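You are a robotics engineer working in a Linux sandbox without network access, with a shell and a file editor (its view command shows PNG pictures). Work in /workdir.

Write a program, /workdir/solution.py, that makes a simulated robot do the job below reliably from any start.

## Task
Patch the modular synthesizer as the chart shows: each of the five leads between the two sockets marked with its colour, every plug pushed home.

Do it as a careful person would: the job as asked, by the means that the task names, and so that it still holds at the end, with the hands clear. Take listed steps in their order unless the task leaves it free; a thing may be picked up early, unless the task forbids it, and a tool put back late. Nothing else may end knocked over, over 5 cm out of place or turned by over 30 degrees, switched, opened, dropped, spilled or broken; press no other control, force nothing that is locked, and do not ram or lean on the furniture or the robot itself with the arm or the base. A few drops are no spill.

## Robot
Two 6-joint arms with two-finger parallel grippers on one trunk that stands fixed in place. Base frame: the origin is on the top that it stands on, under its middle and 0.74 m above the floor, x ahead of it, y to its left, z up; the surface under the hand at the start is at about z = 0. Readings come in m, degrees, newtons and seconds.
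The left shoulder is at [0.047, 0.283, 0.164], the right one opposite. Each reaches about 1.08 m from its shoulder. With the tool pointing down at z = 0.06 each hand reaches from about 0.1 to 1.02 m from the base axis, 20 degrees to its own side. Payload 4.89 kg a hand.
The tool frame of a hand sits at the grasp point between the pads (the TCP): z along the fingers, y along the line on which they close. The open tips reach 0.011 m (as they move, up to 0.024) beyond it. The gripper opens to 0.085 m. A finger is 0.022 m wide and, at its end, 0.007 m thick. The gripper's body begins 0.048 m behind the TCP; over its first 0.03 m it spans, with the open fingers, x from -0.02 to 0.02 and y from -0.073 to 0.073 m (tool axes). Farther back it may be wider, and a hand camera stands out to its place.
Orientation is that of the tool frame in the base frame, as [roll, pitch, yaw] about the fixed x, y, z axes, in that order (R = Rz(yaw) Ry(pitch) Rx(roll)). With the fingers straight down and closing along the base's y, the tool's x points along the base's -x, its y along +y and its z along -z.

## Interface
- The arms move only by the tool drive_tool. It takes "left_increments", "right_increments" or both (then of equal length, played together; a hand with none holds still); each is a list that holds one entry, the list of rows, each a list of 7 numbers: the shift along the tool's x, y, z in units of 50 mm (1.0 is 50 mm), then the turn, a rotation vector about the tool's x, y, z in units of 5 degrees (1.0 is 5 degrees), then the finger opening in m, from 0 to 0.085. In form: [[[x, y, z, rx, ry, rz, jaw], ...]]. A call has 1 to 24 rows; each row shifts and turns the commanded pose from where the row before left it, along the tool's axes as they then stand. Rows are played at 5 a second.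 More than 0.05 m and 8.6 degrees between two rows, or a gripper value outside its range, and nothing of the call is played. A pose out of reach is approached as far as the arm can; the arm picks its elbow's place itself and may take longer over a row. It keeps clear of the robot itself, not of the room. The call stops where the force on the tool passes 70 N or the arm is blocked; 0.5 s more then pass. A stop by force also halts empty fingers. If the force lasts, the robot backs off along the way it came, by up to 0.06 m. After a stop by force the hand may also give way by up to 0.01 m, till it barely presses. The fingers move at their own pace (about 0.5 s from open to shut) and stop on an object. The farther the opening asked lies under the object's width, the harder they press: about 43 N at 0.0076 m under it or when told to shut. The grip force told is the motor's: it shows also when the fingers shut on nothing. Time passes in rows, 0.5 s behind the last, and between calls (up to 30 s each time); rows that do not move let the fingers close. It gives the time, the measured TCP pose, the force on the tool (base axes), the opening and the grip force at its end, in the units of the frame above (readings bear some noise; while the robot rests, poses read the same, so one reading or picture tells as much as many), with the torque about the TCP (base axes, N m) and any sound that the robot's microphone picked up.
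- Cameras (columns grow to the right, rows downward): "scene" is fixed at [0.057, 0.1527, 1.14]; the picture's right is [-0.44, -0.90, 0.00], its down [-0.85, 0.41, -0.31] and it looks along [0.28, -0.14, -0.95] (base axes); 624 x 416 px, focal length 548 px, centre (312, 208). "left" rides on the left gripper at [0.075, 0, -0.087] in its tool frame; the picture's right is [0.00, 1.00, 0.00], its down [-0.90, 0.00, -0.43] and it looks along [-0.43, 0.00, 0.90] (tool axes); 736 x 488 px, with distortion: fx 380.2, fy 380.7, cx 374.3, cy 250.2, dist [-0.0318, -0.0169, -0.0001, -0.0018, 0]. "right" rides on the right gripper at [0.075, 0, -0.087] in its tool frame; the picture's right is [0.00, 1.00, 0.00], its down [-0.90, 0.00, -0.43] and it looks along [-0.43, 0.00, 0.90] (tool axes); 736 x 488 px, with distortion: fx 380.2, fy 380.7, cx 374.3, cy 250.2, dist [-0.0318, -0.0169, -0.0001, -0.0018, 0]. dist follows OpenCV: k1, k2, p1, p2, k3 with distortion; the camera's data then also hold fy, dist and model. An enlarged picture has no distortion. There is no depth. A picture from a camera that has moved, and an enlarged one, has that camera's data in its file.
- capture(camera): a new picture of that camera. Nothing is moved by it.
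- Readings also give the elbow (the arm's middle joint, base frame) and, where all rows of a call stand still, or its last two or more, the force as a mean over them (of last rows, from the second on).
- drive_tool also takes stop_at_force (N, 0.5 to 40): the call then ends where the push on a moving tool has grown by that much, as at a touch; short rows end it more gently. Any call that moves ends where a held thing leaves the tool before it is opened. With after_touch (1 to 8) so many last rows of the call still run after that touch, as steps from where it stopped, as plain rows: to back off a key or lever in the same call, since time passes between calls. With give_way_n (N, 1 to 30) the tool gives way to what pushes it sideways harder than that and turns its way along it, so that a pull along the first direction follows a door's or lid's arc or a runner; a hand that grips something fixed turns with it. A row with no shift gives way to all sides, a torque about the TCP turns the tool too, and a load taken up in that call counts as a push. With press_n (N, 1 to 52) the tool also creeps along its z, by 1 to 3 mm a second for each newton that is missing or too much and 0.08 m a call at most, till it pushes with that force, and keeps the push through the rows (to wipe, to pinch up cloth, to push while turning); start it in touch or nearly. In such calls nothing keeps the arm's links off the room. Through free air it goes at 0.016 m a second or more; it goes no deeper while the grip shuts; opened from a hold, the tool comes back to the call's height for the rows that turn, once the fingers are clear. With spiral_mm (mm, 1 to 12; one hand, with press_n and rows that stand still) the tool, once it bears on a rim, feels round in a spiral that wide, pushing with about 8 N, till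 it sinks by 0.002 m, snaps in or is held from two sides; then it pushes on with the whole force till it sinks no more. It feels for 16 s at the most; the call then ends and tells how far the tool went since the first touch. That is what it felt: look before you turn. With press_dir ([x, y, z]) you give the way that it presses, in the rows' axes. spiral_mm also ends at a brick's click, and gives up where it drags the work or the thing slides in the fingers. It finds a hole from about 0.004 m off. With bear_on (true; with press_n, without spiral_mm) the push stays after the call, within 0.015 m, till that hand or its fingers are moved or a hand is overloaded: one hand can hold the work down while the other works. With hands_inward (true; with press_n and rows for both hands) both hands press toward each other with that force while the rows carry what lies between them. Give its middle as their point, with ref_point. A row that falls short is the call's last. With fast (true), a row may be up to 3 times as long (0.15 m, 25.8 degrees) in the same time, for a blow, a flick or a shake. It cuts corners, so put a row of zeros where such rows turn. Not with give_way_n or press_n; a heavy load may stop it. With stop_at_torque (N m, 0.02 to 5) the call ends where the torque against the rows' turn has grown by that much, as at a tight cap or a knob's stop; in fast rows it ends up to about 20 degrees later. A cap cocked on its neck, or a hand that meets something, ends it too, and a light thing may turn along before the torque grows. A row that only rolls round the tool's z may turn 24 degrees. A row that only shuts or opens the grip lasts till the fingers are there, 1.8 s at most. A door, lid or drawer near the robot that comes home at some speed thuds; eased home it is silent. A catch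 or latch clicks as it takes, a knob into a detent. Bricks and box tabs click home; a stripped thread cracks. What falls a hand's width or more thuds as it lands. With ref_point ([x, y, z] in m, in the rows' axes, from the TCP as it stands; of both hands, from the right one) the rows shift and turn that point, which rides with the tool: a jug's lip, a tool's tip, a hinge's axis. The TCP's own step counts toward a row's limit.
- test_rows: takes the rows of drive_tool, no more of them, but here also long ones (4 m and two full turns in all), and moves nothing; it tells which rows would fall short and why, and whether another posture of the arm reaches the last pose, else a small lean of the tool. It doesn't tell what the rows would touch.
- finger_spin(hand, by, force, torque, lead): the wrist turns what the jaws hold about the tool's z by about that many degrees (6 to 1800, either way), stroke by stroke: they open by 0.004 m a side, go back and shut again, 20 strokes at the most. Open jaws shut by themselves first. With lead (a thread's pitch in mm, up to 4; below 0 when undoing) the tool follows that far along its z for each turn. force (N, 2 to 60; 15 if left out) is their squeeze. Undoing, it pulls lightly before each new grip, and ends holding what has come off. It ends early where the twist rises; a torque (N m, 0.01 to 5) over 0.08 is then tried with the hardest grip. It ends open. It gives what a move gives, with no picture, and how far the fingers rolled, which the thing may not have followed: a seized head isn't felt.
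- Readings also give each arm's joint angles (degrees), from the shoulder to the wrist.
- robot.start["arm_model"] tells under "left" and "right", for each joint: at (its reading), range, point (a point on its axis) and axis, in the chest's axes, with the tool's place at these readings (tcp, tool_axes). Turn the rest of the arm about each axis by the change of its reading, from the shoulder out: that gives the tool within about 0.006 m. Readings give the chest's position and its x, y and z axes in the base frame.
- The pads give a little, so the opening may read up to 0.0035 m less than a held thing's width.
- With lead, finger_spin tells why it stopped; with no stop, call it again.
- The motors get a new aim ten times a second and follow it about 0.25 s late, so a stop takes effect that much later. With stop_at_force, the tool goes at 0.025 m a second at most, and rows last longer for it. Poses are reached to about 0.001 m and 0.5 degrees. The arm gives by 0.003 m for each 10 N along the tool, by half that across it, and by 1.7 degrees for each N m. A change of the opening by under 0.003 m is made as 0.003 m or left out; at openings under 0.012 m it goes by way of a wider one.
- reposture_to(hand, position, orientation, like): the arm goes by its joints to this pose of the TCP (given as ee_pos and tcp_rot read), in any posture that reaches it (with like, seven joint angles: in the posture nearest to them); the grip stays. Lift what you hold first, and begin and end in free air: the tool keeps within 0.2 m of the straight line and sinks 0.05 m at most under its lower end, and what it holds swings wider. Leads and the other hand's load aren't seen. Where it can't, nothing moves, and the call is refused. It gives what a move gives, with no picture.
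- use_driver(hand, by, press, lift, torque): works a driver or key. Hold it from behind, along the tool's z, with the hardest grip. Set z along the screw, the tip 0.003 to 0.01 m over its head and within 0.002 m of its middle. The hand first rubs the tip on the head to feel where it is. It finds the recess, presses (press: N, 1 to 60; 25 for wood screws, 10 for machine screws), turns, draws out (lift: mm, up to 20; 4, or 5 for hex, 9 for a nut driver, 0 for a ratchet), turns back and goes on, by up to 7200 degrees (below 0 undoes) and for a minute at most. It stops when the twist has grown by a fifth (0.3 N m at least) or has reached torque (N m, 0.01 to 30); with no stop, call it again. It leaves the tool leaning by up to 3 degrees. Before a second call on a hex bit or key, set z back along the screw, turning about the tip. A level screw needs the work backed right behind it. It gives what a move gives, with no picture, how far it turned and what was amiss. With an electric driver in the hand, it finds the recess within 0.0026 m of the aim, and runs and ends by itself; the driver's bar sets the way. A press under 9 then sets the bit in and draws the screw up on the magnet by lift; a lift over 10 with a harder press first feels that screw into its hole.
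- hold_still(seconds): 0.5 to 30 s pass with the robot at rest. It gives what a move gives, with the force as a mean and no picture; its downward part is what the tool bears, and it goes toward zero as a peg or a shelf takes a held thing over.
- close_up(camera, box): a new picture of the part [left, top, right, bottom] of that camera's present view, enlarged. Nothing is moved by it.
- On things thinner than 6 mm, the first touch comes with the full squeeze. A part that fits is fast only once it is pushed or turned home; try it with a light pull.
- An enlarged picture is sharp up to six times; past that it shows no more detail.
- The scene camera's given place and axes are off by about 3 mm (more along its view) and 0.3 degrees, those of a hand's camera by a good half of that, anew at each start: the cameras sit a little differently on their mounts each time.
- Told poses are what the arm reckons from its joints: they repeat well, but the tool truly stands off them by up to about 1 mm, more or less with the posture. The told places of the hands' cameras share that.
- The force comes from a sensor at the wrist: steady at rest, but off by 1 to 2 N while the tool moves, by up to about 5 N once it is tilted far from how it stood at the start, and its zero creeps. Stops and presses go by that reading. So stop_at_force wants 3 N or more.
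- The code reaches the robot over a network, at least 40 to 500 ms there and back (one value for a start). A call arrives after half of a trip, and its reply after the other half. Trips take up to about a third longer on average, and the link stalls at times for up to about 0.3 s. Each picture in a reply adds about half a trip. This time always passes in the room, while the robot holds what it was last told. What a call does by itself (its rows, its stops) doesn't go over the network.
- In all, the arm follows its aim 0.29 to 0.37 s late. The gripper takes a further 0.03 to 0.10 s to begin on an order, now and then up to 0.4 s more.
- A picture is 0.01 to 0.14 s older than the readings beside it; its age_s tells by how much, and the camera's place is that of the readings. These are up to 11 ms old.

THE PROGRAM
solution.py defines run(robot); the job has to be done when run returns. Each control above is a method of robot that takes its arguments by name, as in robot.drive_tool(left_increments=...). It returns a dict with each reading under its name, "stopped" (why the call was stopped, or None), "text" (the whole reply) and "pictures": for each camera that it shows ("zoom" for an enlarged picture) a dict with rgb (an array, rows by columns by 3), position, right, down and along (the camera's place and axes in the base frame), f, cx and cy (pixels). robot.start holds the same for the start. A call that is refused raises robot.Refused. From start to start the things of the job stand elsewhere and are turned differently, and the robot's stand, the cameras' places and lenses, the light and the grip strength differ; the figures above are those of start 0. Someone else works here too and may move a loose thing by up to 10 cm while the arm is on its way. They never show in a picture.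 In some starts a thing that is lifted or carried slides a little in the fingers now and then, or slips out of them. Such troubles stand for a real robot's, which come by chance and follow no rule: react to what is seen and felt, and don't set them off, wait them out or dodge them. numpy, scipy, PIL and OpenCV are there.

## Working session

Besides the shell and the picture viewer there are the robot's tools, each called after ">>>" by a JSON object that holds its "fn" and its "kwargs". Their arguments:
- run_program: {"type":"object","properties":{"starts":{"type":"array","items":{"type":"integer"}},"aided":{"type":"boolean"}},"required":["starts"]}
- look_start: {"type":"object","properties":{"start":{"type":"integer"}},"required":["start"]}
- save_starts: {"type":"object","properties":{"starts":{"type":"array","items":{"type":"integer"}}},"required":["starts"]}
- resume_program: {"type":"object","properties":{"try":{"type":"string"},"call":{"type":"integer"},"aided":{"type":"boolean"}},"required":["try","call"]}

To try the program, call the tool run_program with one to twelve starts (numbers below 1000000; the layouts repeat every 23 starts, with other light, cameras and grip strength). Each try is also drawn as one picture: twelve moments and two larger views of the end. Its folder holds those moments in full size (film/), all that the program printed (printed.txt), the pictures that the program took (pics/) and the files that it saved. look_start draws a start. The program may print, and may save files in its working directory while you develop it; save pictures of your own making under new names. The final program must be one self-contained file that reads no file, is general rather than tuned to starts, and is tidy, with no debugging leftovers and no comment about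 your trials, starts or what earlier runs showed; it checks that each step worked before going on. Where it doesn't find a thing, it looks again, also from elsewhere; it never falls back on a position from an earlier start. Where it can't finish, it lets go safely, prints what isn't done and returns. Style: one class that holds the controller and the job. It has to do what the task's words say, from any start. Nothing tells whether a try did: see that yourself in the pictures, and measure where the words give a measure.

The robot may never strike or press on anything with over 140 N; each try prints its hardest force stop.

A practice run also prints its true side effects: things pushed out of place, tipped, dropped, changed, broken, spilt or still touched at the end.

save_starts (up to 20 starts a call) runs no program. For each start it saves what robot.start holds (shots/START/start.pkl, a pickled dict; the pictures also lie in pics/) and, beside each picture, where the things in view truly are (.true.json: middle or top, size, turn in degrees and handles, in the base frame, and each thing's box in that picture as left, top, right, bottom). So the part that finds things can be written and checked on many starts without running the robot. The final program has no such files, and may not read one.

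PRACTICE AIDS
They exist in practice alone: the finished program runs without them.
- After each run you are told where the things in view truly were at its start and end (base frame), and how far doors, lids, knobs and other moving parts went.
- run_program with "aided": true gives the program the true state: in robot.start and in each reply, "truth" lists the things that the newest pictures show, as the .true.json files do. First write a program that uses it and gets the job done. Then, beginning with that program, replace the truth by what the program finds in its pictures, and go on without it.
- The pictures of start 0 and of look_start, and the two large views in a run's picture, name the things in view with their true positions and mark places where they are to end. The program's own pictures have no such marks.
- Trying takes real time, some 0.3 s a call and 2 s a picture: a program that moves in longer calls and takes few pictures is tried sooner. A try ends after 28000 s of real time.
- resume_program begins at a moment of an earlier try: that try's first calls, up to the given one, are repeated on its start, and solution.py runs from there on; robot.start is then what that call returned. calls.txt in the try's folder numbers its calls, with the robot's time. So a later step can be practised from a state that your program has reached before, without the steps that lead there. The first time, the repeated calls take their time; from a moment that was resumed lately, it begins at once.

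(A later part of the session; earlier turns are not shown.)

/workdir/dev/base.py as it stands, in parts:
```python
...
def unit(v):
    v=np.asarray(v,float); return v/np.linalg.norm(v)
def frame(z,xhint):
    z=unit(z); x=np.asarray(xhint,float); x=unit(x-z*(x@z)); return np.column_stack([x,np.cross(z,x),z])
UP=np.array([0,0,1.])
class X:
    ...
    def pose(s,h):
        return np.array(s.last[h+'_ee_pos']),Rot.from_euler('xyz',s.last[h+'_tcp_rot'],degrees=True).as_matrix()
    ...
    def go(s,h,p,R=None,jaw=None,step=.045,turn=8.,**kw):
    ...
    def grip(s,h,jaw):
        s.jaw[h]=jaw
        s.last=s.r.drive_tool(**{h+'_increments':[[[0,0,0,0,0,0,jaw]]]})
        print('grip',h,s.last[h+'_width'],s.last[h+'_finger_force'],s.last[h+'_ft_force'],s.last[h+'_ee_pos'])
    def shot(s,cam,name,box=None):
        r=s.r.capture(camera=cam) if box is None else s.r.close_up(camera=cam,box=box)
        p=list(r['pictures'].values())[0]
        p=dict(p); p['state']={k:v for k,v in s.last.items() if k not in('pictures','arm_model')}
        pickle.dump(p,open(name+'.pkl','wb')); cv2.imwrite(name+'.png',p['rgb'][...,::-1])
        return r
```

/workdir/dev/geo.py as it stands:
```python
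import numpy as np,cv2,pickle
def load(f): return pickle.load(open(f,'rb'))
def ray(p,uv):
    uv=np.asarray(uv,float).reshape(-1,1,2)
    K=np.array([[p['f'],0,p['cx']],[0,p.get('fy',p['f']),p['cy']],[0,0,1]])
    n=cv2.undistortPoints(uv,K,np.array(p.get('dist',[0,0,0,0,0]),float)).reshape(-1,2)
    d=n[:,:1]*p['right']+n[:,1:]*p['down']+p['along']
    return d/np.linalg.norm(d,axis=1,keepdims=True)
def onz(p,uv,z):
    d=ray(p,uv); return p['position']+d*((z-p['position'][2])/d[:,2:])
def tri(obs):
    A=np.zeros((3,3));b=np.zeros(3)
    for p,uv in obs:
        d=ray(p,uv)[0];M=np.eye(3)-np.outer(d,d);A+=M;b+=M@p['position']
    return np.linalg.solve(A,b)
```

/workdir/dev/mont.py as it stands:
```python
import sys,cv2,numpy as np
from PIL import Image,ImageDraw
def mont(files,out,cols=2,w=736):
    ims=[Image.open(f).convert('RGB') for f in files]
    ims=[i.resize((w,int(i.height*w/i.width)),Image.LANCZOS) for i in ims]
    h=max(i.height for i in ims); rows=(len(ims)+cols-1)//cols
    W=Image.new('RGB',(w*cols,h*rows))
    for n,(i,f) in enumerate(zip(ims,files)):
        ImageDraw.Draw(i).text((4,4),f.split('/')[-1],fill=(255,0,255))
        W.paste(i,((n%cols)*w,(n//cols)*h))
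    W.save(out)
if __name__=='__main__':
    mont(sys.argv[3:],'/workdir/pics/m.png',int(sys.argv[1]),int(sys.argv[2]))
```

View /workdir/pics/m.png

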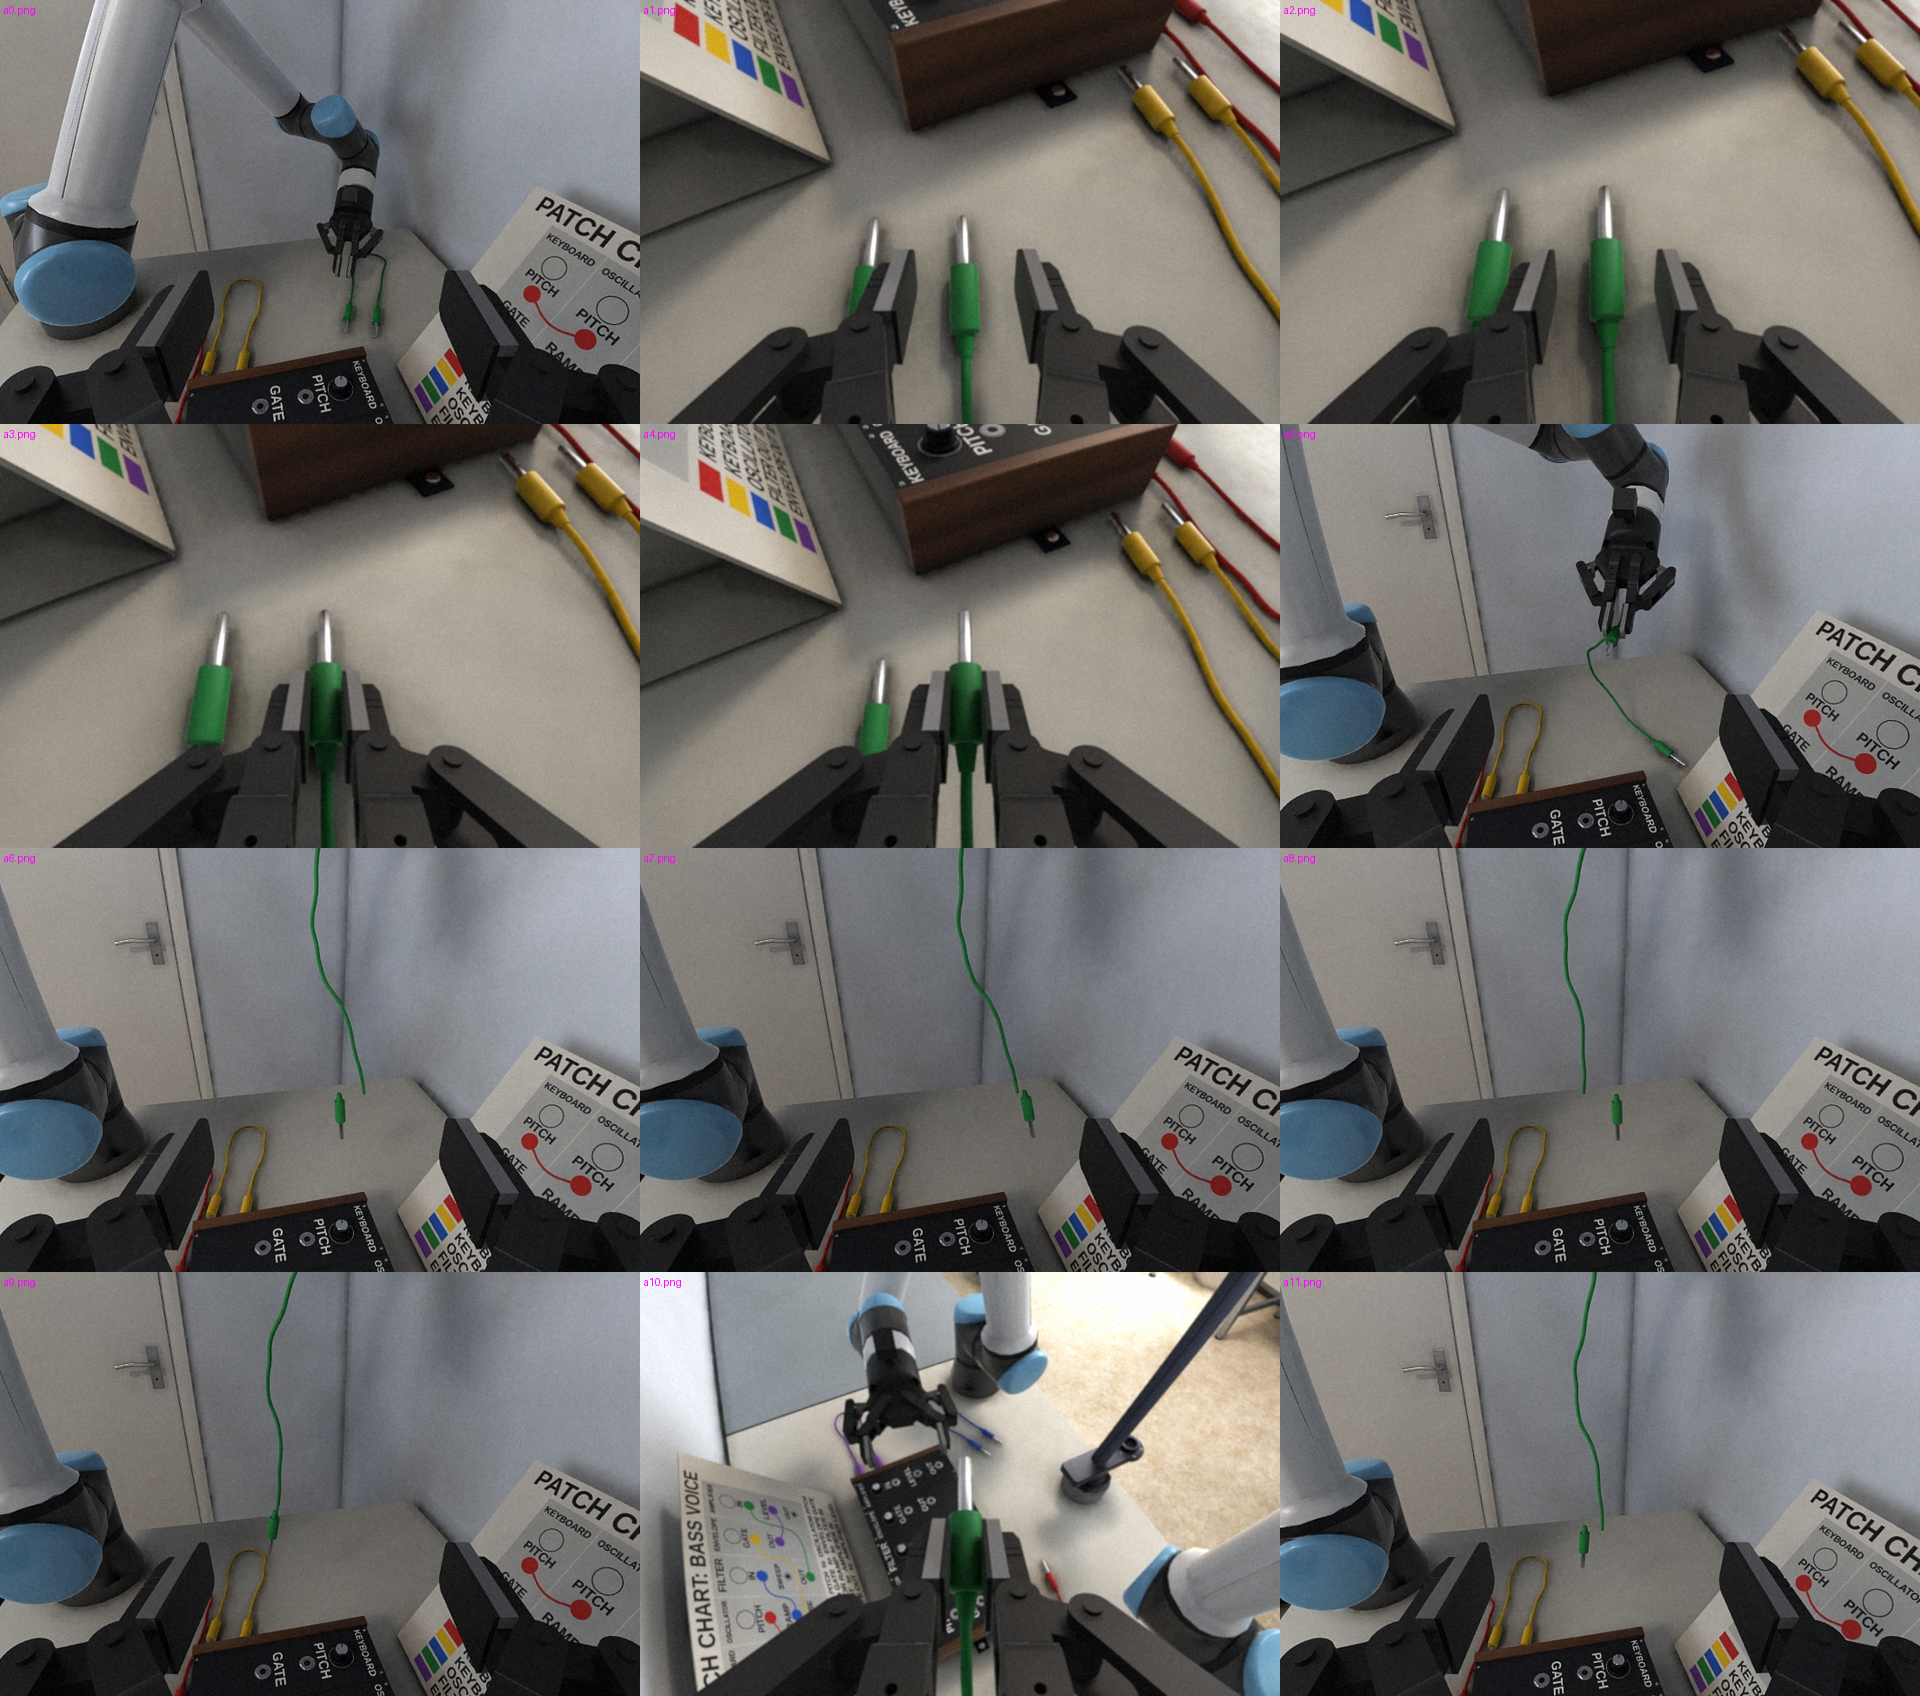

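```bash
cd /workdir; cat >> dev/base.py <<'EOF'
def look(eye,tgt,up=UP):
    a=unit(np.array(tgt)-np.array(eye)); u=unit(up-a*(up@a)); c,s=.9027,.4303
    R=frame(a*c+u*s,u*c-a*s)
    return np.array(eye)-R@[.075,0,-.087],R
def az(a): return np.array([np.cos(np.radians(a)),np.sin(np.radians(a)),0])
EOF
cat > dev/e3.py <<'EOF'
def run(robot):
    x=X(robot)
    al=np.radians(55)
    cen=np.array([.487,.293,.007]); p=unit([-.015,-.031,0])
    R=frame(p*np.sin(al)-UP*np.cos(al),p*np.cos(al)+UP*np.sin(al))
    corner=np.array([-.011,0,.0235])
    tgt=cen-p*.012; tgt[2]=0
    T=tgt-R@corner
    x.go('right',*look([.38,-.33,.33],[.35,.0,.08]))
    x.go('left',[.5,.33,.25],R,jaw=.035)
    x.go('left',T+UP*.03,R)
    x.go('left',T+UP*.001,R,step=.01)
    x.grip('left',0)
    P,Q=x.pose('left')
    tip=Q.T@(cen+p*.036-P); ax=Q.T@p
    print('tip',tip,ax)
    x.shot('left','a0',[314,170,434,250])
    x.go('left',T+UP*.15,R)
    lean=az(180)
    R2=frame(-UP*np.sin(al)-lean*np.cos(al),-UP*np.cos(al)+lean*np.sin(al))
    S=np.array([.2877,-.0157,.058])
    x.go('left',[.35,.25,.2],R2)
    x.shot('right','a1')
    x.go('left',S+UP*.10-R2@tip,R2,step=.02)
    x.shot('right','a2')
    x.go('left',S+UP*.010-R2@tip,R2,step=.02)
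    x.shot('right','a3')
    x.shot('left','a4')
    x.shot('left','a5',[314,170,434,250])
    x.shot('right','a5r',[300,180,480,300])
    for i in range(12):
        x.go('left',S+UP*(.003-.003*i)-R2@tip,R2,stop_at_force=20)
        print('   ',x.last['text'].split('\n')[-1][:200], x.last['left_moment'])
        if x.last['stopped']: break
    x.shot('left','a6')
    x.shot('right','a7',[300,180,480,300])
    P,Q=x.pose('left')
    x.last=robot.drive_tool(left_increments=[[[0,0,0,0,0,0,0]]*8],press_n=35,press_dir=[float(v) for v in ax])
    print(x.last['text'])
    x.shot('left','a8')
    x.shot('right','a9',[300,180,480,300])
    x.grip('left',.03)
    P,Q=x.pose('left')
    x.go('left',P-Q[:,2]*.08,Q)
    x.go('left',P-Q[:,2]*.08+UP*.15,Q)
    x.shot('right','a10')
    x.shot('scene','a11')
EOF
cat dev/base.py dev/e3.py > solution.py
```

```text
(no output)
```

>>> {"fn": "run_program", "kwargs": {"starts": [0]}}

```text
start 0: the program ran to its end; ended at 43 s after 38 calls; force stops 0; side effects: none; picture: runs/005_start0/film.png
truly, at the start (base frame, m): red patch lead middle [0.225, 0.267, 0.003]; red patch plug middle [0.186, 0.143, 0.007], turned 26.0 degrees; red patch plug middle [0.233, 0.137, 0.007], turned 161.0 degrees; yellow patch lead middle [0.315, 0.361, 0.003]; yellow patch plug middle [0.268, 0.241, 0.007], turned 8.0 degrees; yellow patch plug middle [0.314, 0.232, 0.007], turned 162.0 degrees; blue patch lead middle [0.194, -0.329, 0.003]; blue patch plug middle [0.123, -0.22, 0.007], turned 12.0 degrees; blue patch plug middle [0.168, -0.201, 0.007], turned -140.0 degrees; green patch lead middle [0.563, 0.398, 0.003]; green patch plug middle [0.487, 0.293, 0.007], turned 104.0 degrees; green patch plug middle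 [0.531, 0.273, 0.007], turned 121.0 degrees; purple patch lead middle [0.431, -0.383, 0.003]; purple patch plug middle [0.401, -0.257, 0.007], turned -20.0 degrees; purple patch plug middle [0.449, -0.254, 0.007], turned -14.0 degrees; patch chart middle [0.625, -0.022, 0.133], turned -90.0 degrees
truly, at the end (base frame, m): red patch lead middle [0.225, 0.267, 0.003]; red patch plug middle [0.186, 0.143, 0.007], turned 26.0 degrees; red patch plug middle [0.233, 0.137, 0.007], turned 161.0 degrees; yellow patch lead middle [0.315, 0.361, 0.003]; yellow patch plug middle [0.268, 0.241, 0.007], turned 8.0 degrees; yellow patch plug middle [0.314, 0.232, 0.007], turned 162.0 degrees; blue patch lead middle [0.194, -0.329, 0.003]; blue patch plug middle [0.123, -0.22, 0.007], turned 12.0 degrees; blue patch plug middle [0.168, -0.201, 0.007], turned -140.0 degrees; green patch lead middle [0.334, 0.103, 0.087]; green patch plug middle [0.287, -0.015, 0.072], turned 171.0 degrees; green patch plug middle [0.468, 0.221, 0.024], turned 100.0 degrees; purple patch lead middle [0.431, -0.383, 0.003]; purple patch plug middle [0.401, -0.257, 0.007], turned -20.0 degrees; purple patch plug middle [0.449, -0.254, 0.007], turned -14.0 degrees; patch chart middle [0.625, -0.022, 0.133], turned -90.0 degrees
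3, 0.0, 0.05]
left t=29.9 err mm [-0.4  0.4 -0. ] deg 0.19 F [-2.8, 8.8, 9.6] w 0.014 42.1 j [63.0, 11.3, 0.0, 130.7, 159.8, 120.7, 58.1] []
    chest axes: [[1.0, 0.0, 0.0001], [0.0, 1.0, 0.0], [-0.0001, 0.0, 1.0]] [0.13, 0.09, 0.04]
left t=30.8 err mm [-0.2  0.4  2.5] deg 0.14 F [-5.7, 11.9, 15.9] w 0.014 42.6 j [62.9, 11.4, 0.0, 130.6, 159.7, 120.6, 57.9] []
    chest axes: [[1.0, 0.0, 0.0002], [0.0, 1.0, 0.0], [-0.0002, 0.0, 1.0]] [0.12, -0.05, 0.12]
left t=31.8 err mm [-0.3  0.5  3. ] deg 0.43 F [-5.7, 16.2, 24.2] w 0.014 42.5 j [63.1, 11.9, 0.0, 130.7, 160.2, 121.2, 58.2] []
    chest axes: [[1.0, 0.0, 0.0002], [0.0, 1.0, 0.0], [-0.0002, 0.0, 1.0]] [0.23, -0.2, 0.16]
left t=32.8 err mm [0.2 0.6 0.5] deg 0.58 F [-4.7, 19.8, 27.7] w 0.014 42.5 j [63.1, 12.8, 0.0, 130.9, 161.2, 121.3, 58.3] []
    chest axes: [[1.0, 0.0, 0.0003], [0.0, 1.0, 0.0], [-0.0003, 0.0, 1.0]] [0.32, -0.19, 0.24]
left t=33.7 err mm [0.5 0.8 1.7] deg 0.22 F [-3.2, 23.8, 32.6] w 0.014 42.3 j [62.9, 12.9, 0.0, 131.1, 161.6, 120.8, 58.1] []
    chest axes: [[1.0, 0.0, 0.0003], [0.0, 1.0, 0.0], [-0.0003, 0.0, 1.0]] [0.36, -0.3, 0.26]
left t=34.7 err mm [ 0.9  0.8 -2. ] deg 0.2 F [-1.5, 25.7, 25.9] w 0.0137 42.8 j [62.8, 13.8, 0.0, 131.3, 162.6, 120.6, 58.1] []
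    chest axes: [[1.0, 0.0, 0.0002], [0.0, 1.0, 0.0], [-0.0002, 0.0, 1.0]] [0.33, -0.26, 0.3]
time_s: 37.6
left_ee_pos: [0.2719, -0.015, 0.0855]
left_tcp_rot: [180.0, 35.0, -179.8]
left_ft_force: [0.5, 25.9, 33.4]
left_mean force: [0.14, 25.84, 32.21]
left_moment: [0.35, -0.25, 0.24]
left_width: 0.0137
left_finger_force: 42.9
left_joint angles: [62.8, 14.0, 0.0, 131.5, 163.2, 120.7, 58.1]
left_elbow: [0.1009, 0.325, 0.5759]
right_ee_pos: [0.3737, -0.2598, 0.2394]
right_tcp_rot: [179.3, -78.5, 95.9]
right_ft_force: [-0.3, -7.4, -5.4]
right_mean force: [-0.13, -7.57, -5.32]
right_moment: [0.92, 0.13, -0.14]
right_width: 0.085
right_finger_force: 0.1
right_joint angles: [-35.7, -6.5, 0.0, 127.8, 48.5, 42.2, 12.8]
right_elbow: [0.0251, -0.386, 0.5859]
left joints allow a turn about the tool's z of: [230.0, -110.0]
chest position: [-0.0001, -0.0, 0.1641]
chest axes: [[1.0, 0.0, 0.0003], [0.0, 1.0, 0.0], [-0.0003, 0.0, 1.0]]
grip left 0.0296 0.0 [0.0, 1.6, 0.2] [0.2719, -0.0149, 0.0855]
left t=41.2 err mm [  0.8  -2.9 -10.7] deg 1.74 F [0.6, 1.5, -0.1] w 0.0296 0.0 j [67.8, 4.8, 0.0, 129.1, 149.0, 120.5, 63.1] []
left t=42.8 err mm [0.4 0.5 0.1] deg 0.37 F [0.2, 1.5, 0.4] w 0.0296 0.1 j [68.4, -8.0, 0.0, 114.4, 120.9, 122.1, 64.7] []
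```

```bash
cd /workdir/runs/005_start0; head -40 printed.txt | cut -c1-220; python3 ../../dev/mont.py 3 640 a0.png a1.png a2.png a3.png a4.png a5.png a5r.png a6.png a7.png a8.png a9.png a10.png a11.png
```

```text
right t=3.5 err mm [-0.   0.2  0.3] deg 0.32 F [-0.2, -7.8, -5.3] w 0.085 0.1 j [-35.9, -6.6, 0.0, 127.9, 48.4, 42.1, 12.7] []
left t=6.5 err mm [0.2 0.5 0.9] deg 0.3 F [0.8, -1.3, -1.6] w 0.0351 0.1 j [-24.2, 10.2, 0.0, 97.5, 60.2, 58.2, 26.1] []
left t=8.2 err mm [-0.4 -0.5 -1. ] deg 0.31 F [1.3, -1.2, -1.4] w 0.0351 0.0 j [-22.6, 24.7, 0.0, 112.3, 89.9, 57.3, 27.0] []
left t=9.6 err mm [0.  0.  0.3] deg 0.35 F [1.3, -0.8, -1.4] w 0.0351 0.0 j [-22.7, 27.6, 0.0, 113.4, 94.3, 57.2, 26.7] []
grip left 0.014 43.3 [1.2, -1.0, -1.4] [0.4981, 0.3157, 0.0237]
tip [0.02167    0.00011322 0.05969178] [ 0.57641217 -0.00122926  0.81715818]
left t=12.6 err mm [0.1 0.4 0.2] deg 0.44 F [0.8, -1.4, -1.9] w 0.014 42.9 j [-22.8, 14.2, 0.0, 105.2, 71.9, 57.0, 26.8] []
left t=16.1 err mm [-0.4 -0.1 -0.6] deg 0.22 F [0.2, 1.4, 0.3] w 0.014 42.4 j [12.5, -36.9, 0.0, 151.6, 149.2, 97.3, 10.3] []
left t=19.9 err mm [-1.3  0.2 -0.4] deg 0.34 F [0.1, 1.5, 0.4] w 0.014 42.8 j [63.1, -1.4, 0.0, 122.5, 138.7, 120.9, 57.9] []
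left t=21.9 err mm [-0.1 -0.7 -0.3] deg 0.32 F [0.1, 1.5, 0.5] w 0.014 42.7 j [62.9, 8.0, 0.0, 129.3, 155.3, 120.5, 57.8] []
left t=24.0 err mm [ 0.4 -0.1  0.4] deg 0.37 F [0.2, 1.7, 0.8] w 0.014 42.6 j [63.0, 9.0, 0.0, 129.3, 155.7, 121.0, 58.5] []
    chest axes: [[1.0, 0.0, 0.0], [0.0, 1.0, 0.0], [0.0, 0.0, 1.0]] [-0.19, 0.15, -0.07]
left t=24.9 err mm [-0.6  0.4  0.4] deg 0.32 F [-0.1, 2.1, 1.4] w 0.014 43.3 j [62.8, 9.1, 0.0, 130.0, 157.1, 120.5, 57.8] []
    chest axes: [[1.0, 0.0, 0.0], [0.0, 1.0, 0.0], [0.0, 0.0, 1.0]] [-0.12, 0.05, -0.06]
left t=25.9 err mm [ 0.1  0.6 -0.8] deg 0.44 F [-1.1, 3.6, 1.3] w 0.014 42.4 j [63.0, 9.9, 0.0, 129.8, 157.1, 120.9, 57.9] []
    chest axes: [[1.0, 0.0, 0.0], [0.0, 1.0, 0.0], [0.0, 0.0, 1.0]] [-0.09, 0.11, -0.07]
left t=27.0 err mm [0.4 0.3 0.3] deg 0.35 F [0.2, 5.9, 0.6] w 0.014 43.3 j [62.9, 10.1, 0.0, 129.9, 157.4, 120.8, 58.3] []
    chest axes: [[1.0, 0.0, 0.0], [0.0, 1.0, 0.0], [0.0, 0.0, 1.0]] [0.07, 0.1, 0.0]
left t=27.9 err mm [-0.  -0.2  1.3] deg 0.51 F [0.5, 7.5, 3.2] w 0.014 42.9 j [63.1, 10.6, 0.0, 129.9, 157.8, 121.2, 58.5] []
    chest axes: [[1.0, 0.0, 0.0], [0.0, 1.0, 0.0], [0.0, 0.0, 1.0]] [0.2, 0.08, 0.07]
left t=28.9 err mm [-0.5  0.3  2.3] deg 0.26 F [-0.7, 7.6, 9.1] w 0.014 42.7 j [63.0, 10.7, 0.0, 130.5, 159.0, 120.9, 58.1] []
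    chest axes: [[1.0, 0.0, 0.0001], [0.0, 1.0, 0.0], [-0.0001, 0.0, 1.0]] [0.13, 0.0, 0.05]
left t=29.9 err mm [-0.4  0.4 -0. ] deg 0.19 F [-2.8, 8.8, 9.6] w 0.014 42.1 j [63.0, 11.3, 0.0, 130.7, 159.8, 120.7, 58.1] []
    chest axes: [[1.0, 0.0, 0.0001], [0.0, 1.0, 0.0], [-0.0001, 0.0, 1.0]] [0.13, 0.09, 0.04]
left t=30.8 err mm [-0.2  0.4  2.5] deg 0.14 F [-5.7, 11.9, 15.9] w 0.014 42.6 j [62.9, 11.4, 0.0, 130.6, 159.7, 120.6, 57.9] []
    chest axes: [[1.0, 0.0, 0.0002], [0.0, 1.0, 0.0], [-0.0002, 0.0, 1.0]] [0.12, -0.05, 0.12]
left t=31.8 err mm [-0.3  0.5  3. ] deg 0.43 F [-5.7, 16.2, 24.2] w 0.014 42.5 j [63.1, 11.9, 0.0, 130.7, 160.2, 121.2, 58.2] []
    chest axes: [[1.0, 0.0, 0.0002], [0.0, 1.0, 0.0], [-0.0002, 0.0, 1.0]] [0.23, -0.2, 0.16]
left t=32.8 err mm [0.2 0.6 0.5] deg 0.58 F [-4.7, 19.8, 27.7] w 0.014 42.5 j [63.1, 12.8, 0.0, 130.9, 161.2, 121.3, 58.3] []
    chest axes: [[1.0, 0.0, 0.0003], [0.0, 1.0, 0.0], [-0.0003, 0.0, 1.0]] [0.32, -0.19, 0.24]
left t=33.7 err mm [0.5 0.8 1.7] deg 0.22 F [-3.2, 23.8, 32.6] w 0.014 42.3 j [62.9, 12.9, 0.0, 131.1, 161.6, 120.8, 58.1] []
    chest axes: [[1.0, 0.0, 0.0003], [0.0, 1.0, 0.0], [-0.0003, 0.0, 1.0]] [0.36, -0.3, 0.26]
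left t=34.7 err mm [ 0.9  0.8 -2. ] deg 0.2 F [-1.5, 25.7, 25.9] w 0.0137 42.8 j [62.8, 13.8, 0.0, 131.3, 162.6, 120.6, 58.1] []
    chest axes: [[1.0, 0.0, 0.0002], [0.0, 1.0, 0.0], [-0.0002, 0.0, 1.0]] [0.33, -0.26, 0.3]
time_s: 37.6
left_ee_pos: [0.2719, -0.015, 0.0855]
left_tcp_rot: [180.0, 35.0, -179.8]
left_ft_force: [0.5, 25.9, 33.4]
left_mean force: [0.14, 25.84, 32.21]
left_moment: [0.35, -0.25, 0.24]
```

View /workdir/pics/m.png

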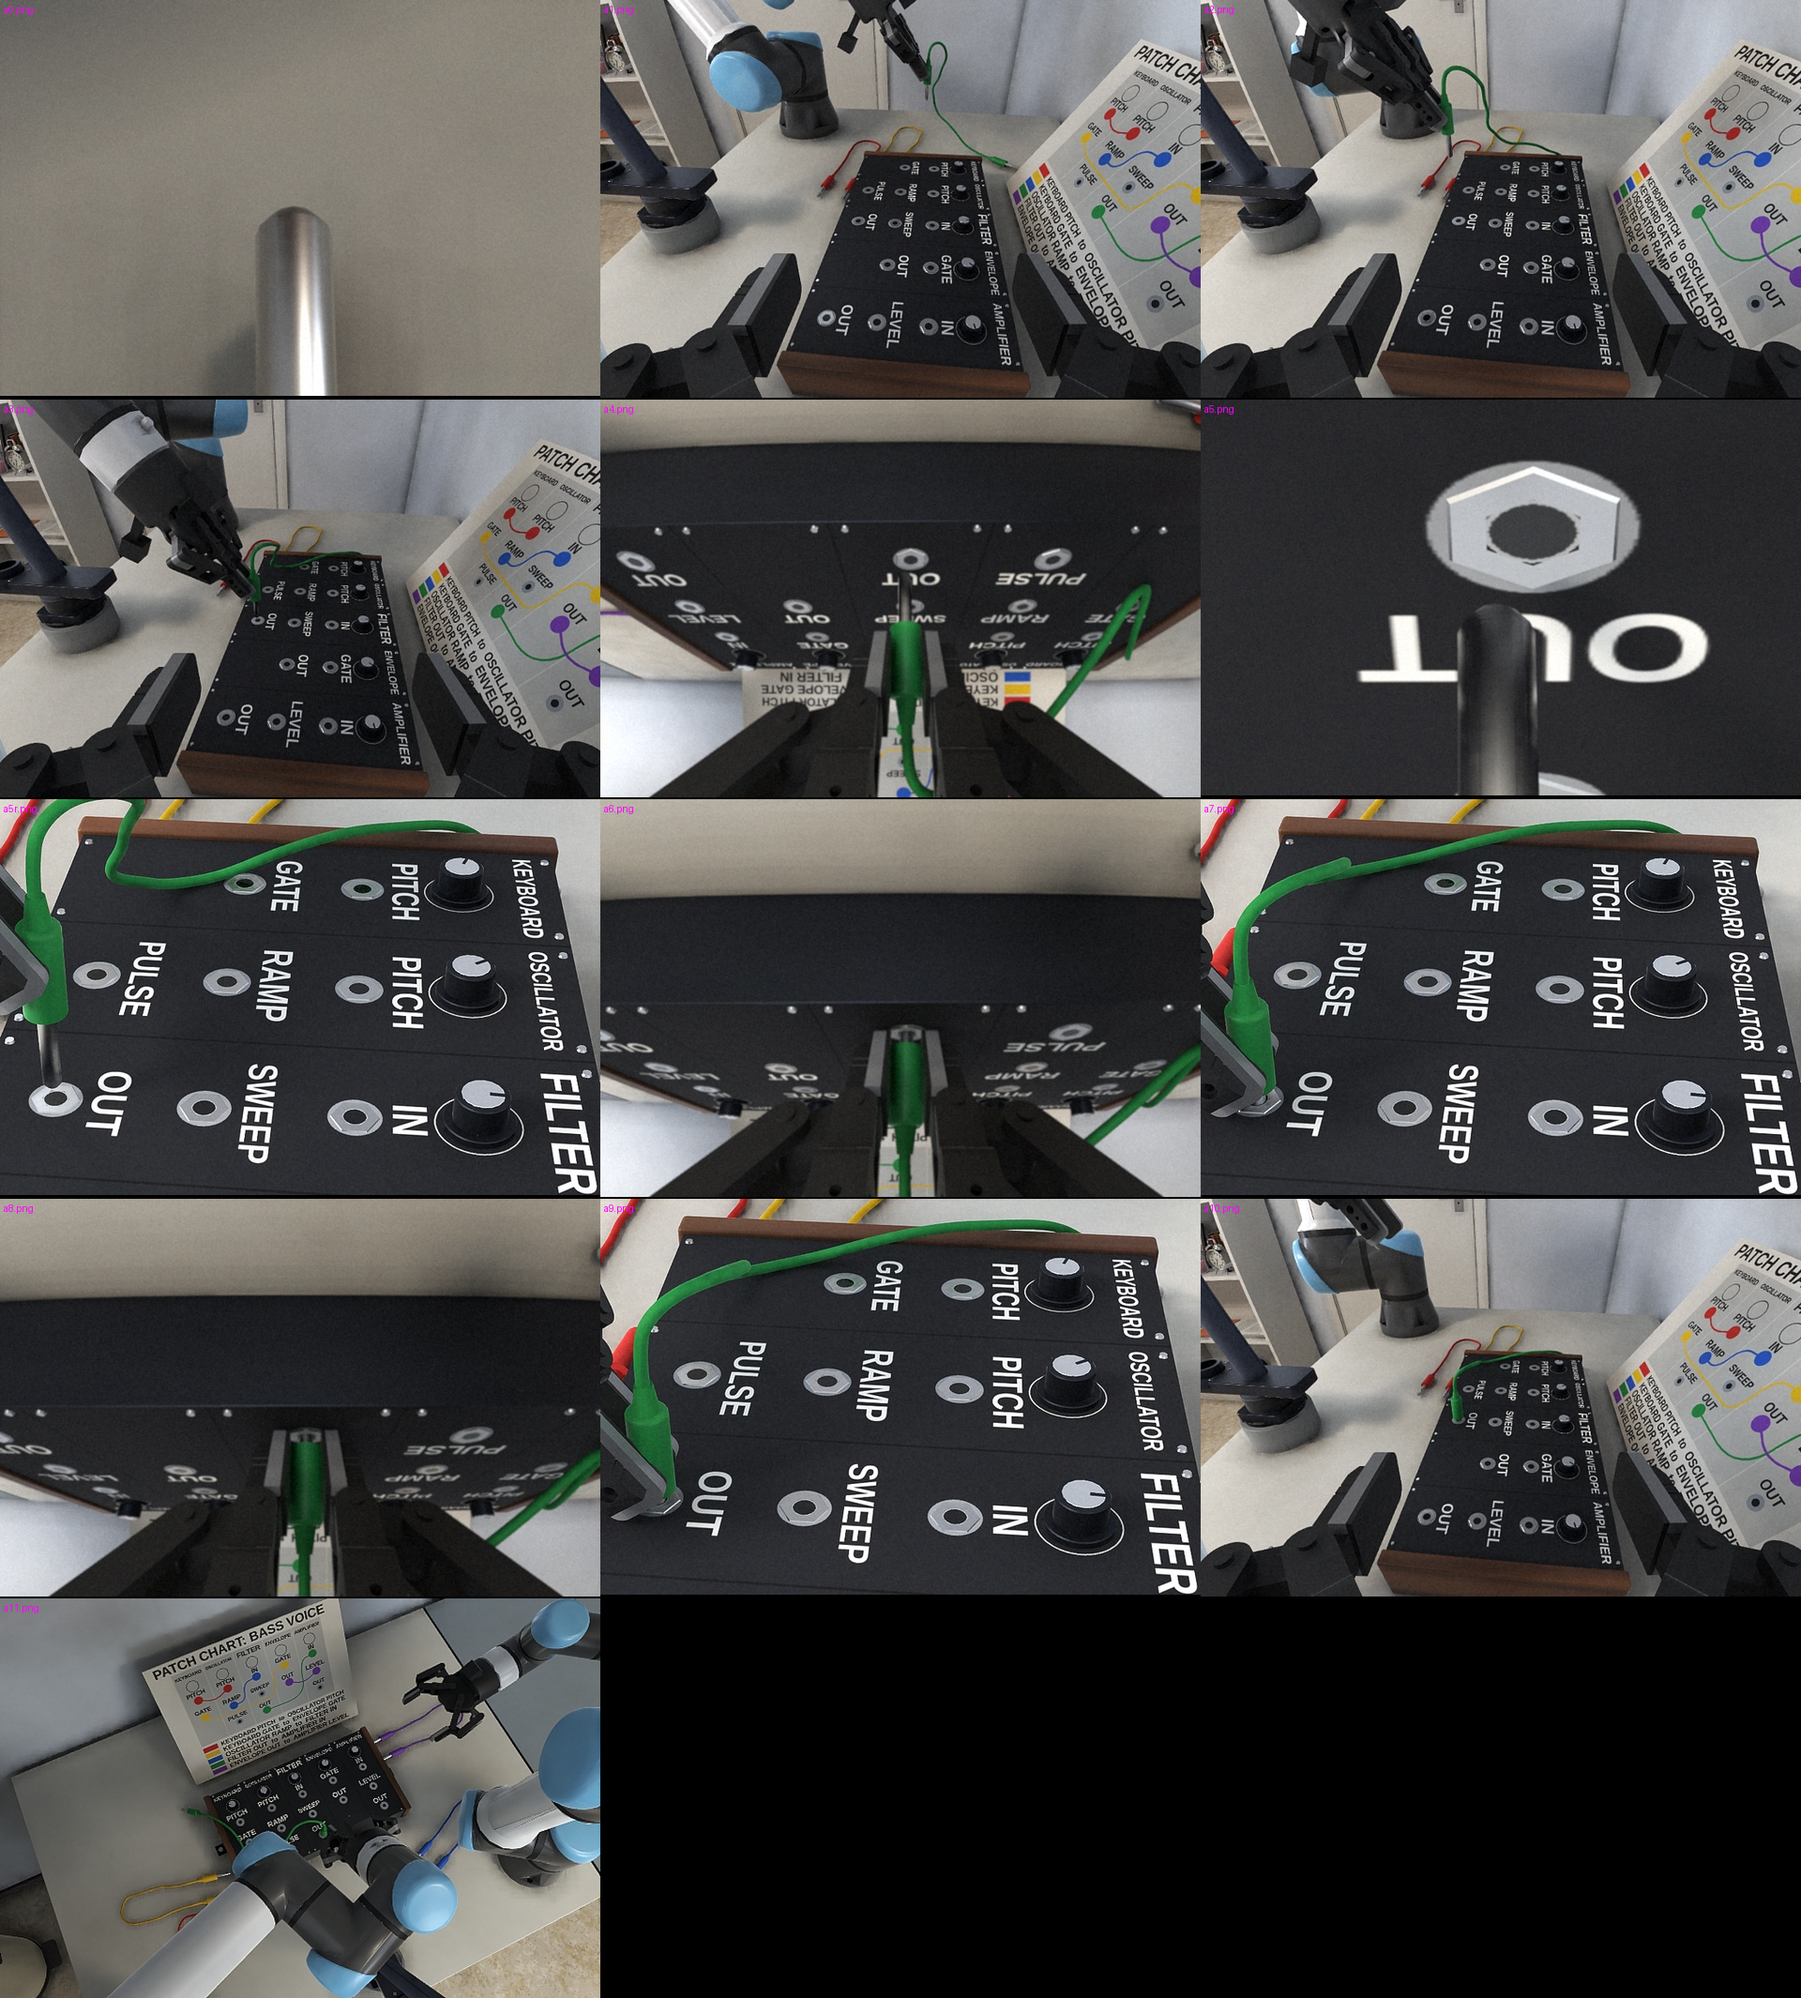

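```bash
cd /workdir; cat > dev/kin.py <<'EOF'
def spin(axis, angle):
    x, y, z = axis
    K = np.array([[0, -z, y], [z, 0, -x], [-y, x, 0]])
    return np.eye(3) + np.sin(angle) * K + (1 - np.cos(angle)) * (K @ K)

def cross(a, b):
    return np.array([a[1]*b[2]-a[2]*b[1], a[2]*b[0]-a[0]*b[2], a[0]*b[1]-a[1]*b[0]])

def turn(axis, a, b):
    return np.arctan2(axis @ cross(a, b), a @ b - (a @ axis) * (b @ axis))

class Arm:
    def __init__(s, model, chest):
        k = [0, 1, 3, 4, 5, 6]
        s.at = np.radians(model['at'])[k]
        s.lim = np.radians(model['range'])[k]
        s.pt = np.array(model['point'])[k] + chest
        s.ax = np.array([unit(model['axis'][i]) for i in k])
        s.P0 = np.array(model['tcp']) + chest
        s.R0 = Rot.from_matrix(np.array(model['tool_axes']).T).as_matrix()
        s.n = s.ax[1]
        s.f = cross(s.n, UP)
        s.hand = (s.P0 - s.pt[4]) @ s.R0[:, 2]
        s.W0 = s.P0 - s.hand * s.R0[:, 2]
        s.side = (s.W0 - s.pt[0]) @ s.n
        s.knuckle = (s.W0 - s.pt[3]) @ s.ax[4]
        flat = lambda v: v - s.n * (v @ s.n)
        s.upper = flat(s.pt[2] - s.pt[1]); s.fore = flat(s.pt[3] - s.pt[2])
    def chain(s, q):
        R = np.eye(3); t = np.zeros(3); out = []
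        for i in range(6):
            M = spin(s.ax[i], q[i] - s.at[i])
            t = t + R @ (s.pt[i] - M @ s.pt[i]); R = R @ M
            out.append((R, t))
        return out
    def fk(s, q):
        R, t = s.chain(q)[-1]
        return R @ s.P0 + t, R @ s.R0
    def ik(s, P, R):
        v = P - s.hand * R[:, 2] - s.pt[0]
        ahead = v[0]**2 + v[1]**2 - s.side**2
        if ahead < 1e-4: return None
        t1 = turn(s.ax[0], np.sqrt(ahead) * s.f + s.side * s.n, v)
        G = spin(s.ax[0], -t1); R = G @ R
        a = unit(cross(s.n, R[:, 2])) * np.sign(cross(s.n, s.R0[:, 2]) @ s.ax[4])
        K = s.pt[0] + G @ v - a * s.knuckle - s.pt[1]; K -= s.n * (K @ s.n)
        l1, l2 = np.linalg.norm(s.upper), np.linalg.norm(s.fore)
        c = (K @ K - l1*l1 - l2*l2) / (2*l1*l2)
        if abs(c) >= 1: return None
        t3 = np.arccos(c) - turn(s.n, s.upper, s.fore)
        t2 = turn(s.n, s.upper + spin(s.n, t3) @ s.fore, K)
        t = turn(s.n, s.ax[4], a)
        t4 = (t - t2 - t3) * np.sign(s.ax[3] @ s.n)
        R = spin(s.n, -t) @ R
        t5 = turn(s.ax[4], s.R0[:, 2], R[:, 2])
        t6 = turn(s.ax[5], s.R0[:, 0], spin(s.ax[4], -t5) @ R[:, 0])
        mid = s.lim.mean(1)
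        return (s.at + [t1, t2, t3, t4, t5, t6] - mid + np.pi) % (2*np.pi) - np.pi + mid
EOF
cd dev; cat base.py kin.py > lib.py; python3 -c "
from lib import *
from geo import load
np.set_printoptions(precision=2,suppress=True)
d=load('../shots/0/start.pkl')
A={h:Arm(d['arm_model'][h],np.array(d['chest position'])) for h in('left','right')}
print(A['left'].hand,A['left'].side,A['left'].knuckle,A['right'].side,A['right'].knuckle)
import glob
for f in sorted(glob.glob('../runs/00[345]*/*.pkl'))[::3]:
    st=load(f)['state']
    for h in A:
        P=np.array(st[h+'_ee_pos']);R=Rot.from_euler('xyz',st[h+'_tcp_rot'],degrees=True).as_matrix()
        q=A[h].ik(P,R);j=np.delete(st[h+'_joint angles'],2)
        print(h,np.degrees(q)-j,(A[h].fk(np.radians(j))[0]-P)*1000)
"

```

```text
0.2420160402162551 -0.1339919914443387 0.0999514328378628 0.13404576853428868 -0.10006850798977016
left [-0.03 -0.06  0.07 -0.01 -0.09 -0.03] [0.45 0.06 0.27]
right [ 0.03  0.03 -0.    0.04  0.    0.02] [-0.25 -0.11  0.12]
left [ 0.03  0.05 -0.02 -0.02  0.03  0.  ] [0.04 0.03 0.28]
right [ 0.02  0.01 -0.04 -0.03  0.    0.02] [-0.05 -0.11 -0.28]
left [-0.03  0.   -0.01 -0.02 -0.02 -0.  ] [-0.06 -0.02 -0.02]
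right [ 0.04  0.01 -0.05 -0.03  0.    0.03] [-0.05 -0.21 -0.28]
left [-0.03  0.08 -0.02  0.04 -0.02 -0.03] [-0.49  0.    0.22]
right [-0.05  0.04  0.03 -0.07 -0.01 -0.18] [-0.06  0.14  0.4 ]
left [ 0.01  0.04  0.07  0.03  0.01 -0.  ] [-0.21 -0.03  0.55]
right [ 0.02  0.09 -0.05  0.22  0.05  0.18] [-0.18 -0.12 -0.08]
left [-0.01  0.03 -0.01  0.05  0.   -0.01] [-0.19 -0.18  0.21]
right [-0.01 -0.02 -0.04 -0.15 -0.06 -0.09] [-0.28 -0.07 -0.15]
left [ 0.01  0.04  0.07  0.03  0.01 -0.  ] [-0.21 -0.03  0.55]
right [ 0.02  0.09 -0.05  0.22  0.05  0.18] [-0.18 -0.12 -0.08]
left [ 0.01  0.04  0.07  0.03  0.01 -0.  ] [-0.21 -0.03  0.55]
right [ 0.02  0.09 -0.05  0.22  0.05  0.18] [-0.18 -0.12 -0.08]
left [ 0.01  0.03 -0.01  0.07  0.09  0.03] [-0.38  0.1  -0.25]
right [-0.   -0.02 -0.04  0.01  0.01  0.04] [-0.13  0.14 -0.17]
left [-0.07  0.07 -0.04 -0.01 -0.06  0.02] [-0.47  0.05  0.48]
right [-0.02 -0.03 -0.05 -0.02  0.02  0.03] [-0.13  0.24 -0.27]
left [-0.07  0.07 -0.04 -0.01 -0.06  0.02] [-0.47  0.05  0.48]
right [-0.02 -0.03 -0.05 -0.02  0.02  0.03] [-0.13  0.24 -0.27]
left [-0.01  0.06 -0.1  -0.1   0.03  0.02] [-0.39  0.27  0.09]
right [-0.02 -0.04 -0.06 -0.04  0.02  0.01] [-0.13  0.24 -0.37]
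```

```bash
cd /workdir; cat > dev/x2.py <<'EOF'
class Y(X):
    def __init__(s,robot):
        super().__init__(robot)
        s.arm={h:Arm(robot.start['arm_model'][h],np.array(robot.start['chest position'])) for h in('left','right')}
    def q(s,h): return np.radians(np.delete(s.last[h+'_joint angles'],2))
    def mv(s,h,P,R=None,jaw=None,step=.035,turn=8.,**kw):
        if jaw is not None: s.jaw[h]=jaw
        p,Q=s.pose(h); R=Q if R is None else R; P=np.asarray(P,float)
        a=s.arm[h]; q0=s.q(h); q1=a.ik(P,R)
        Rs=[a.fk(q0+(q1-q0)*t)[1] for t in np.linspace(0,1,9)]
        ang=sum(np.degrees(Rot.from_matrix(A.T@B).magnitude()) for A,B in zip(Rs,Rs[1:]))
        n=max(1,int(np.ceil(max(np.linalg.norm(P-p)/step,ang/turn*1.1))))
        way=[(p+(P-p)*t,a.fk(q0+(q1-q0)*t)[1] if t<1 else R) for t in np.linspace(0,1,n+1)[1:]]
        rows=s.rows(h,way,s.jaw[h],.049,8.5)
        for i in range(0,len(rows),24):
            s.last=s.r.drive_tool(**{h+'_increments':[rows[i:i+24]]},**kw)
            if s.last['stopped']: print('STOP',s.last['stopped']); break
        q,Q=s.pose(h)
        print(h,'t=%.1f'%s.last['time_s'],'err',np.round((q-P)*1000,1),round(np.degrees(Rot.from_matrix(R.T@Q).magnitude()),2),'F',s.last[h+'_ft_force'],'w',s.last[h+'_width'],'j',s.last[h+'_joint angles'])
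    def rel(s,h,d,n=1,**kw):
        p,Q=s.pose(h)
        s.last=s.r.drive_tool(**{h+'_increments':[[[*map(float,Q.T@np.array(d)/.05/n),0,0,0,s.jaw[h]]]*n]},**kw)
        extra=[l for l in s.last['text'].split('\n') if not l.startswith(('left','right','chest','time'))]
        print('  rel',np.round(np.array(d)*1000,1),'t=%.1f'%s.last['time_s'],s.last[h+'_ee_pos'],'F',s.last[h+'_ft_force'],'M',s.last[h+'_moment'],extra)
    def F(s,h): return np.array(s.last[h+'_ft_force'])
BETA=np.radians(15)
AXB=np.array([np.sin(BETA),0,np.cos(BETA)]); TIPB=np.array([0.003,0,.0235])+AXB*.042
def hold_R(axis,ax_tool,side):
    # tool rotation that lays ax_tool (in tool xz) along axis, tool y along side
    y=unit(side-axis*(side@axis))
    W=np.column_stack([axis,y,np.cross(axis,y)]); T=np.column_stack([ax_tool,[0,1,0],np.cross(ax_tool,[0,1,0])])
    return W@T.T
def pick(x,A,tip,p):
    R=frame(-UP,p); T=tip-p*.012; T[2]=.0238+.002
    x.mv(A,T+UP*.12,R,jaw=.03); x.mv(A,T+UP*.02,R); x.shot(A,'pre%d'%x.n); x.mv(A,T,R,step=.01); x.grip(A,0)
    P,Q=x.pose(A); x.shot(A,'held%d'%x.n)
    x.mv(A,T+UP*.1,R)
    return Q.T@(tip-P),Q.T@p
def hand(x,A,B,tipA,axA,H,u):
    axis=u*np.cos(.55)-UP*np.sin(.55); side=np.cross(u,UP)
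    RA=hold_R(axis,axA,side); RB=hold_R(axis,AXB,side)
    x.mv(A,H-RA@tipA,RA)
    PB=H-RB@TIPB
    x.mv(B,PB-RB[:,2]*.06,RB,jaw=.04); x.shot(B,'ho_far%d'%x.n); x.shot('scene','ho_scene%d'%x.n)
    x.mv(B,PB,RB,step=.015); x.shot(B,'ho_near%d'%x.n)
    x.grip(B,0); print(x.F(A)); x.grip(A,.03)
    P,Q=x.pose(A); x.mv(A,P-Q[:,2]*.08,Q); x.shot(B,'ho_done%d'%x.n)
    return RA
def insert(x,B,S,cam):
    R=hold_R(-UP,AXB,np.cross(cam,UP))
    x.mv(B,S+UP*.08-R@TIPB,R); x.mv(B,S+UP*.015-R@TIPB,R,step=.015)
    x.shot(B,'hover%d'%x.n);x.shot(B,'hoverz%d'%x.n,[284,170,464,290])
    F0=x.F(B); x.rel(B,[0,0,-.012],3)
    for i in range(22):
        f=x.F(B)-F0
        lat=f[:2]*.00015*(np.linalg.norm(f[:2])>1.5)
        x.rel(B,[*lat,-.002])
        print('     depth',round((S[2]-(x.pose(B)[0]+R@TIPB)[2])*1000,1))
        if f[2]>35: break
    x.shot(B,'in%d'%x.n);x.shot(B,'inz%d'%x.n,[284,170,464,290])
    f=x.F(B)-F0; x.rel(B,[0,0,f[2]*.00028])
    x.grip(B,.028); x.rel(B,[0,0,.06],4);x.shot(B,'outz%d'%x.n,[284,120,464,240]); x.rel(B,[0,0,.1],4); x.shot(B,'out%d'%x.n)
EOF
cat > dev/e4.py <<'EOF'
def run(robot):
    x=Y(robot); A,B='left','right'
    x.mv(B,[.38,-.15,.33],frame(-UP,[-1,0,0]))
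    cen=np.array([.314,.232,.007]); p=unit(cen-[.321,.265,.007])
    tipA,axA=pick(x,A,cen+p*.036,p)
    x.mv(A,[.33,.36,.3],frame(-UP,[-1,0,0]))
    x.mv(A,[.33,.42,.47],frame(-UP,[0,1,0]))
    x.shot('scene','lift')
    x.mv(A,[.33,.42,.43],frame(-UP,[0,1,0]))
    hand(x,A,B,tipA,axA,np.array([.33,.2,.2]),az(90))
    x.mv(A,[.35,.42,.3],frame(-UP,[0,1,0]))
    insert(x,B,np.array([.3372,.1315,.058]),az(180))
    x.mv(B,[.38,-.15,.33],frame(-UP,[-1,0,0]))
    x.shot('scene','end')
    x.mv(A,*look([.33,.3,.4],[.33,.301,0],az(180)))
    x.shot(A,'end2')
EOF
cat dev/lib.py dev/x2.py dev/e4.py > solution.py
```

```text
(no output)
```

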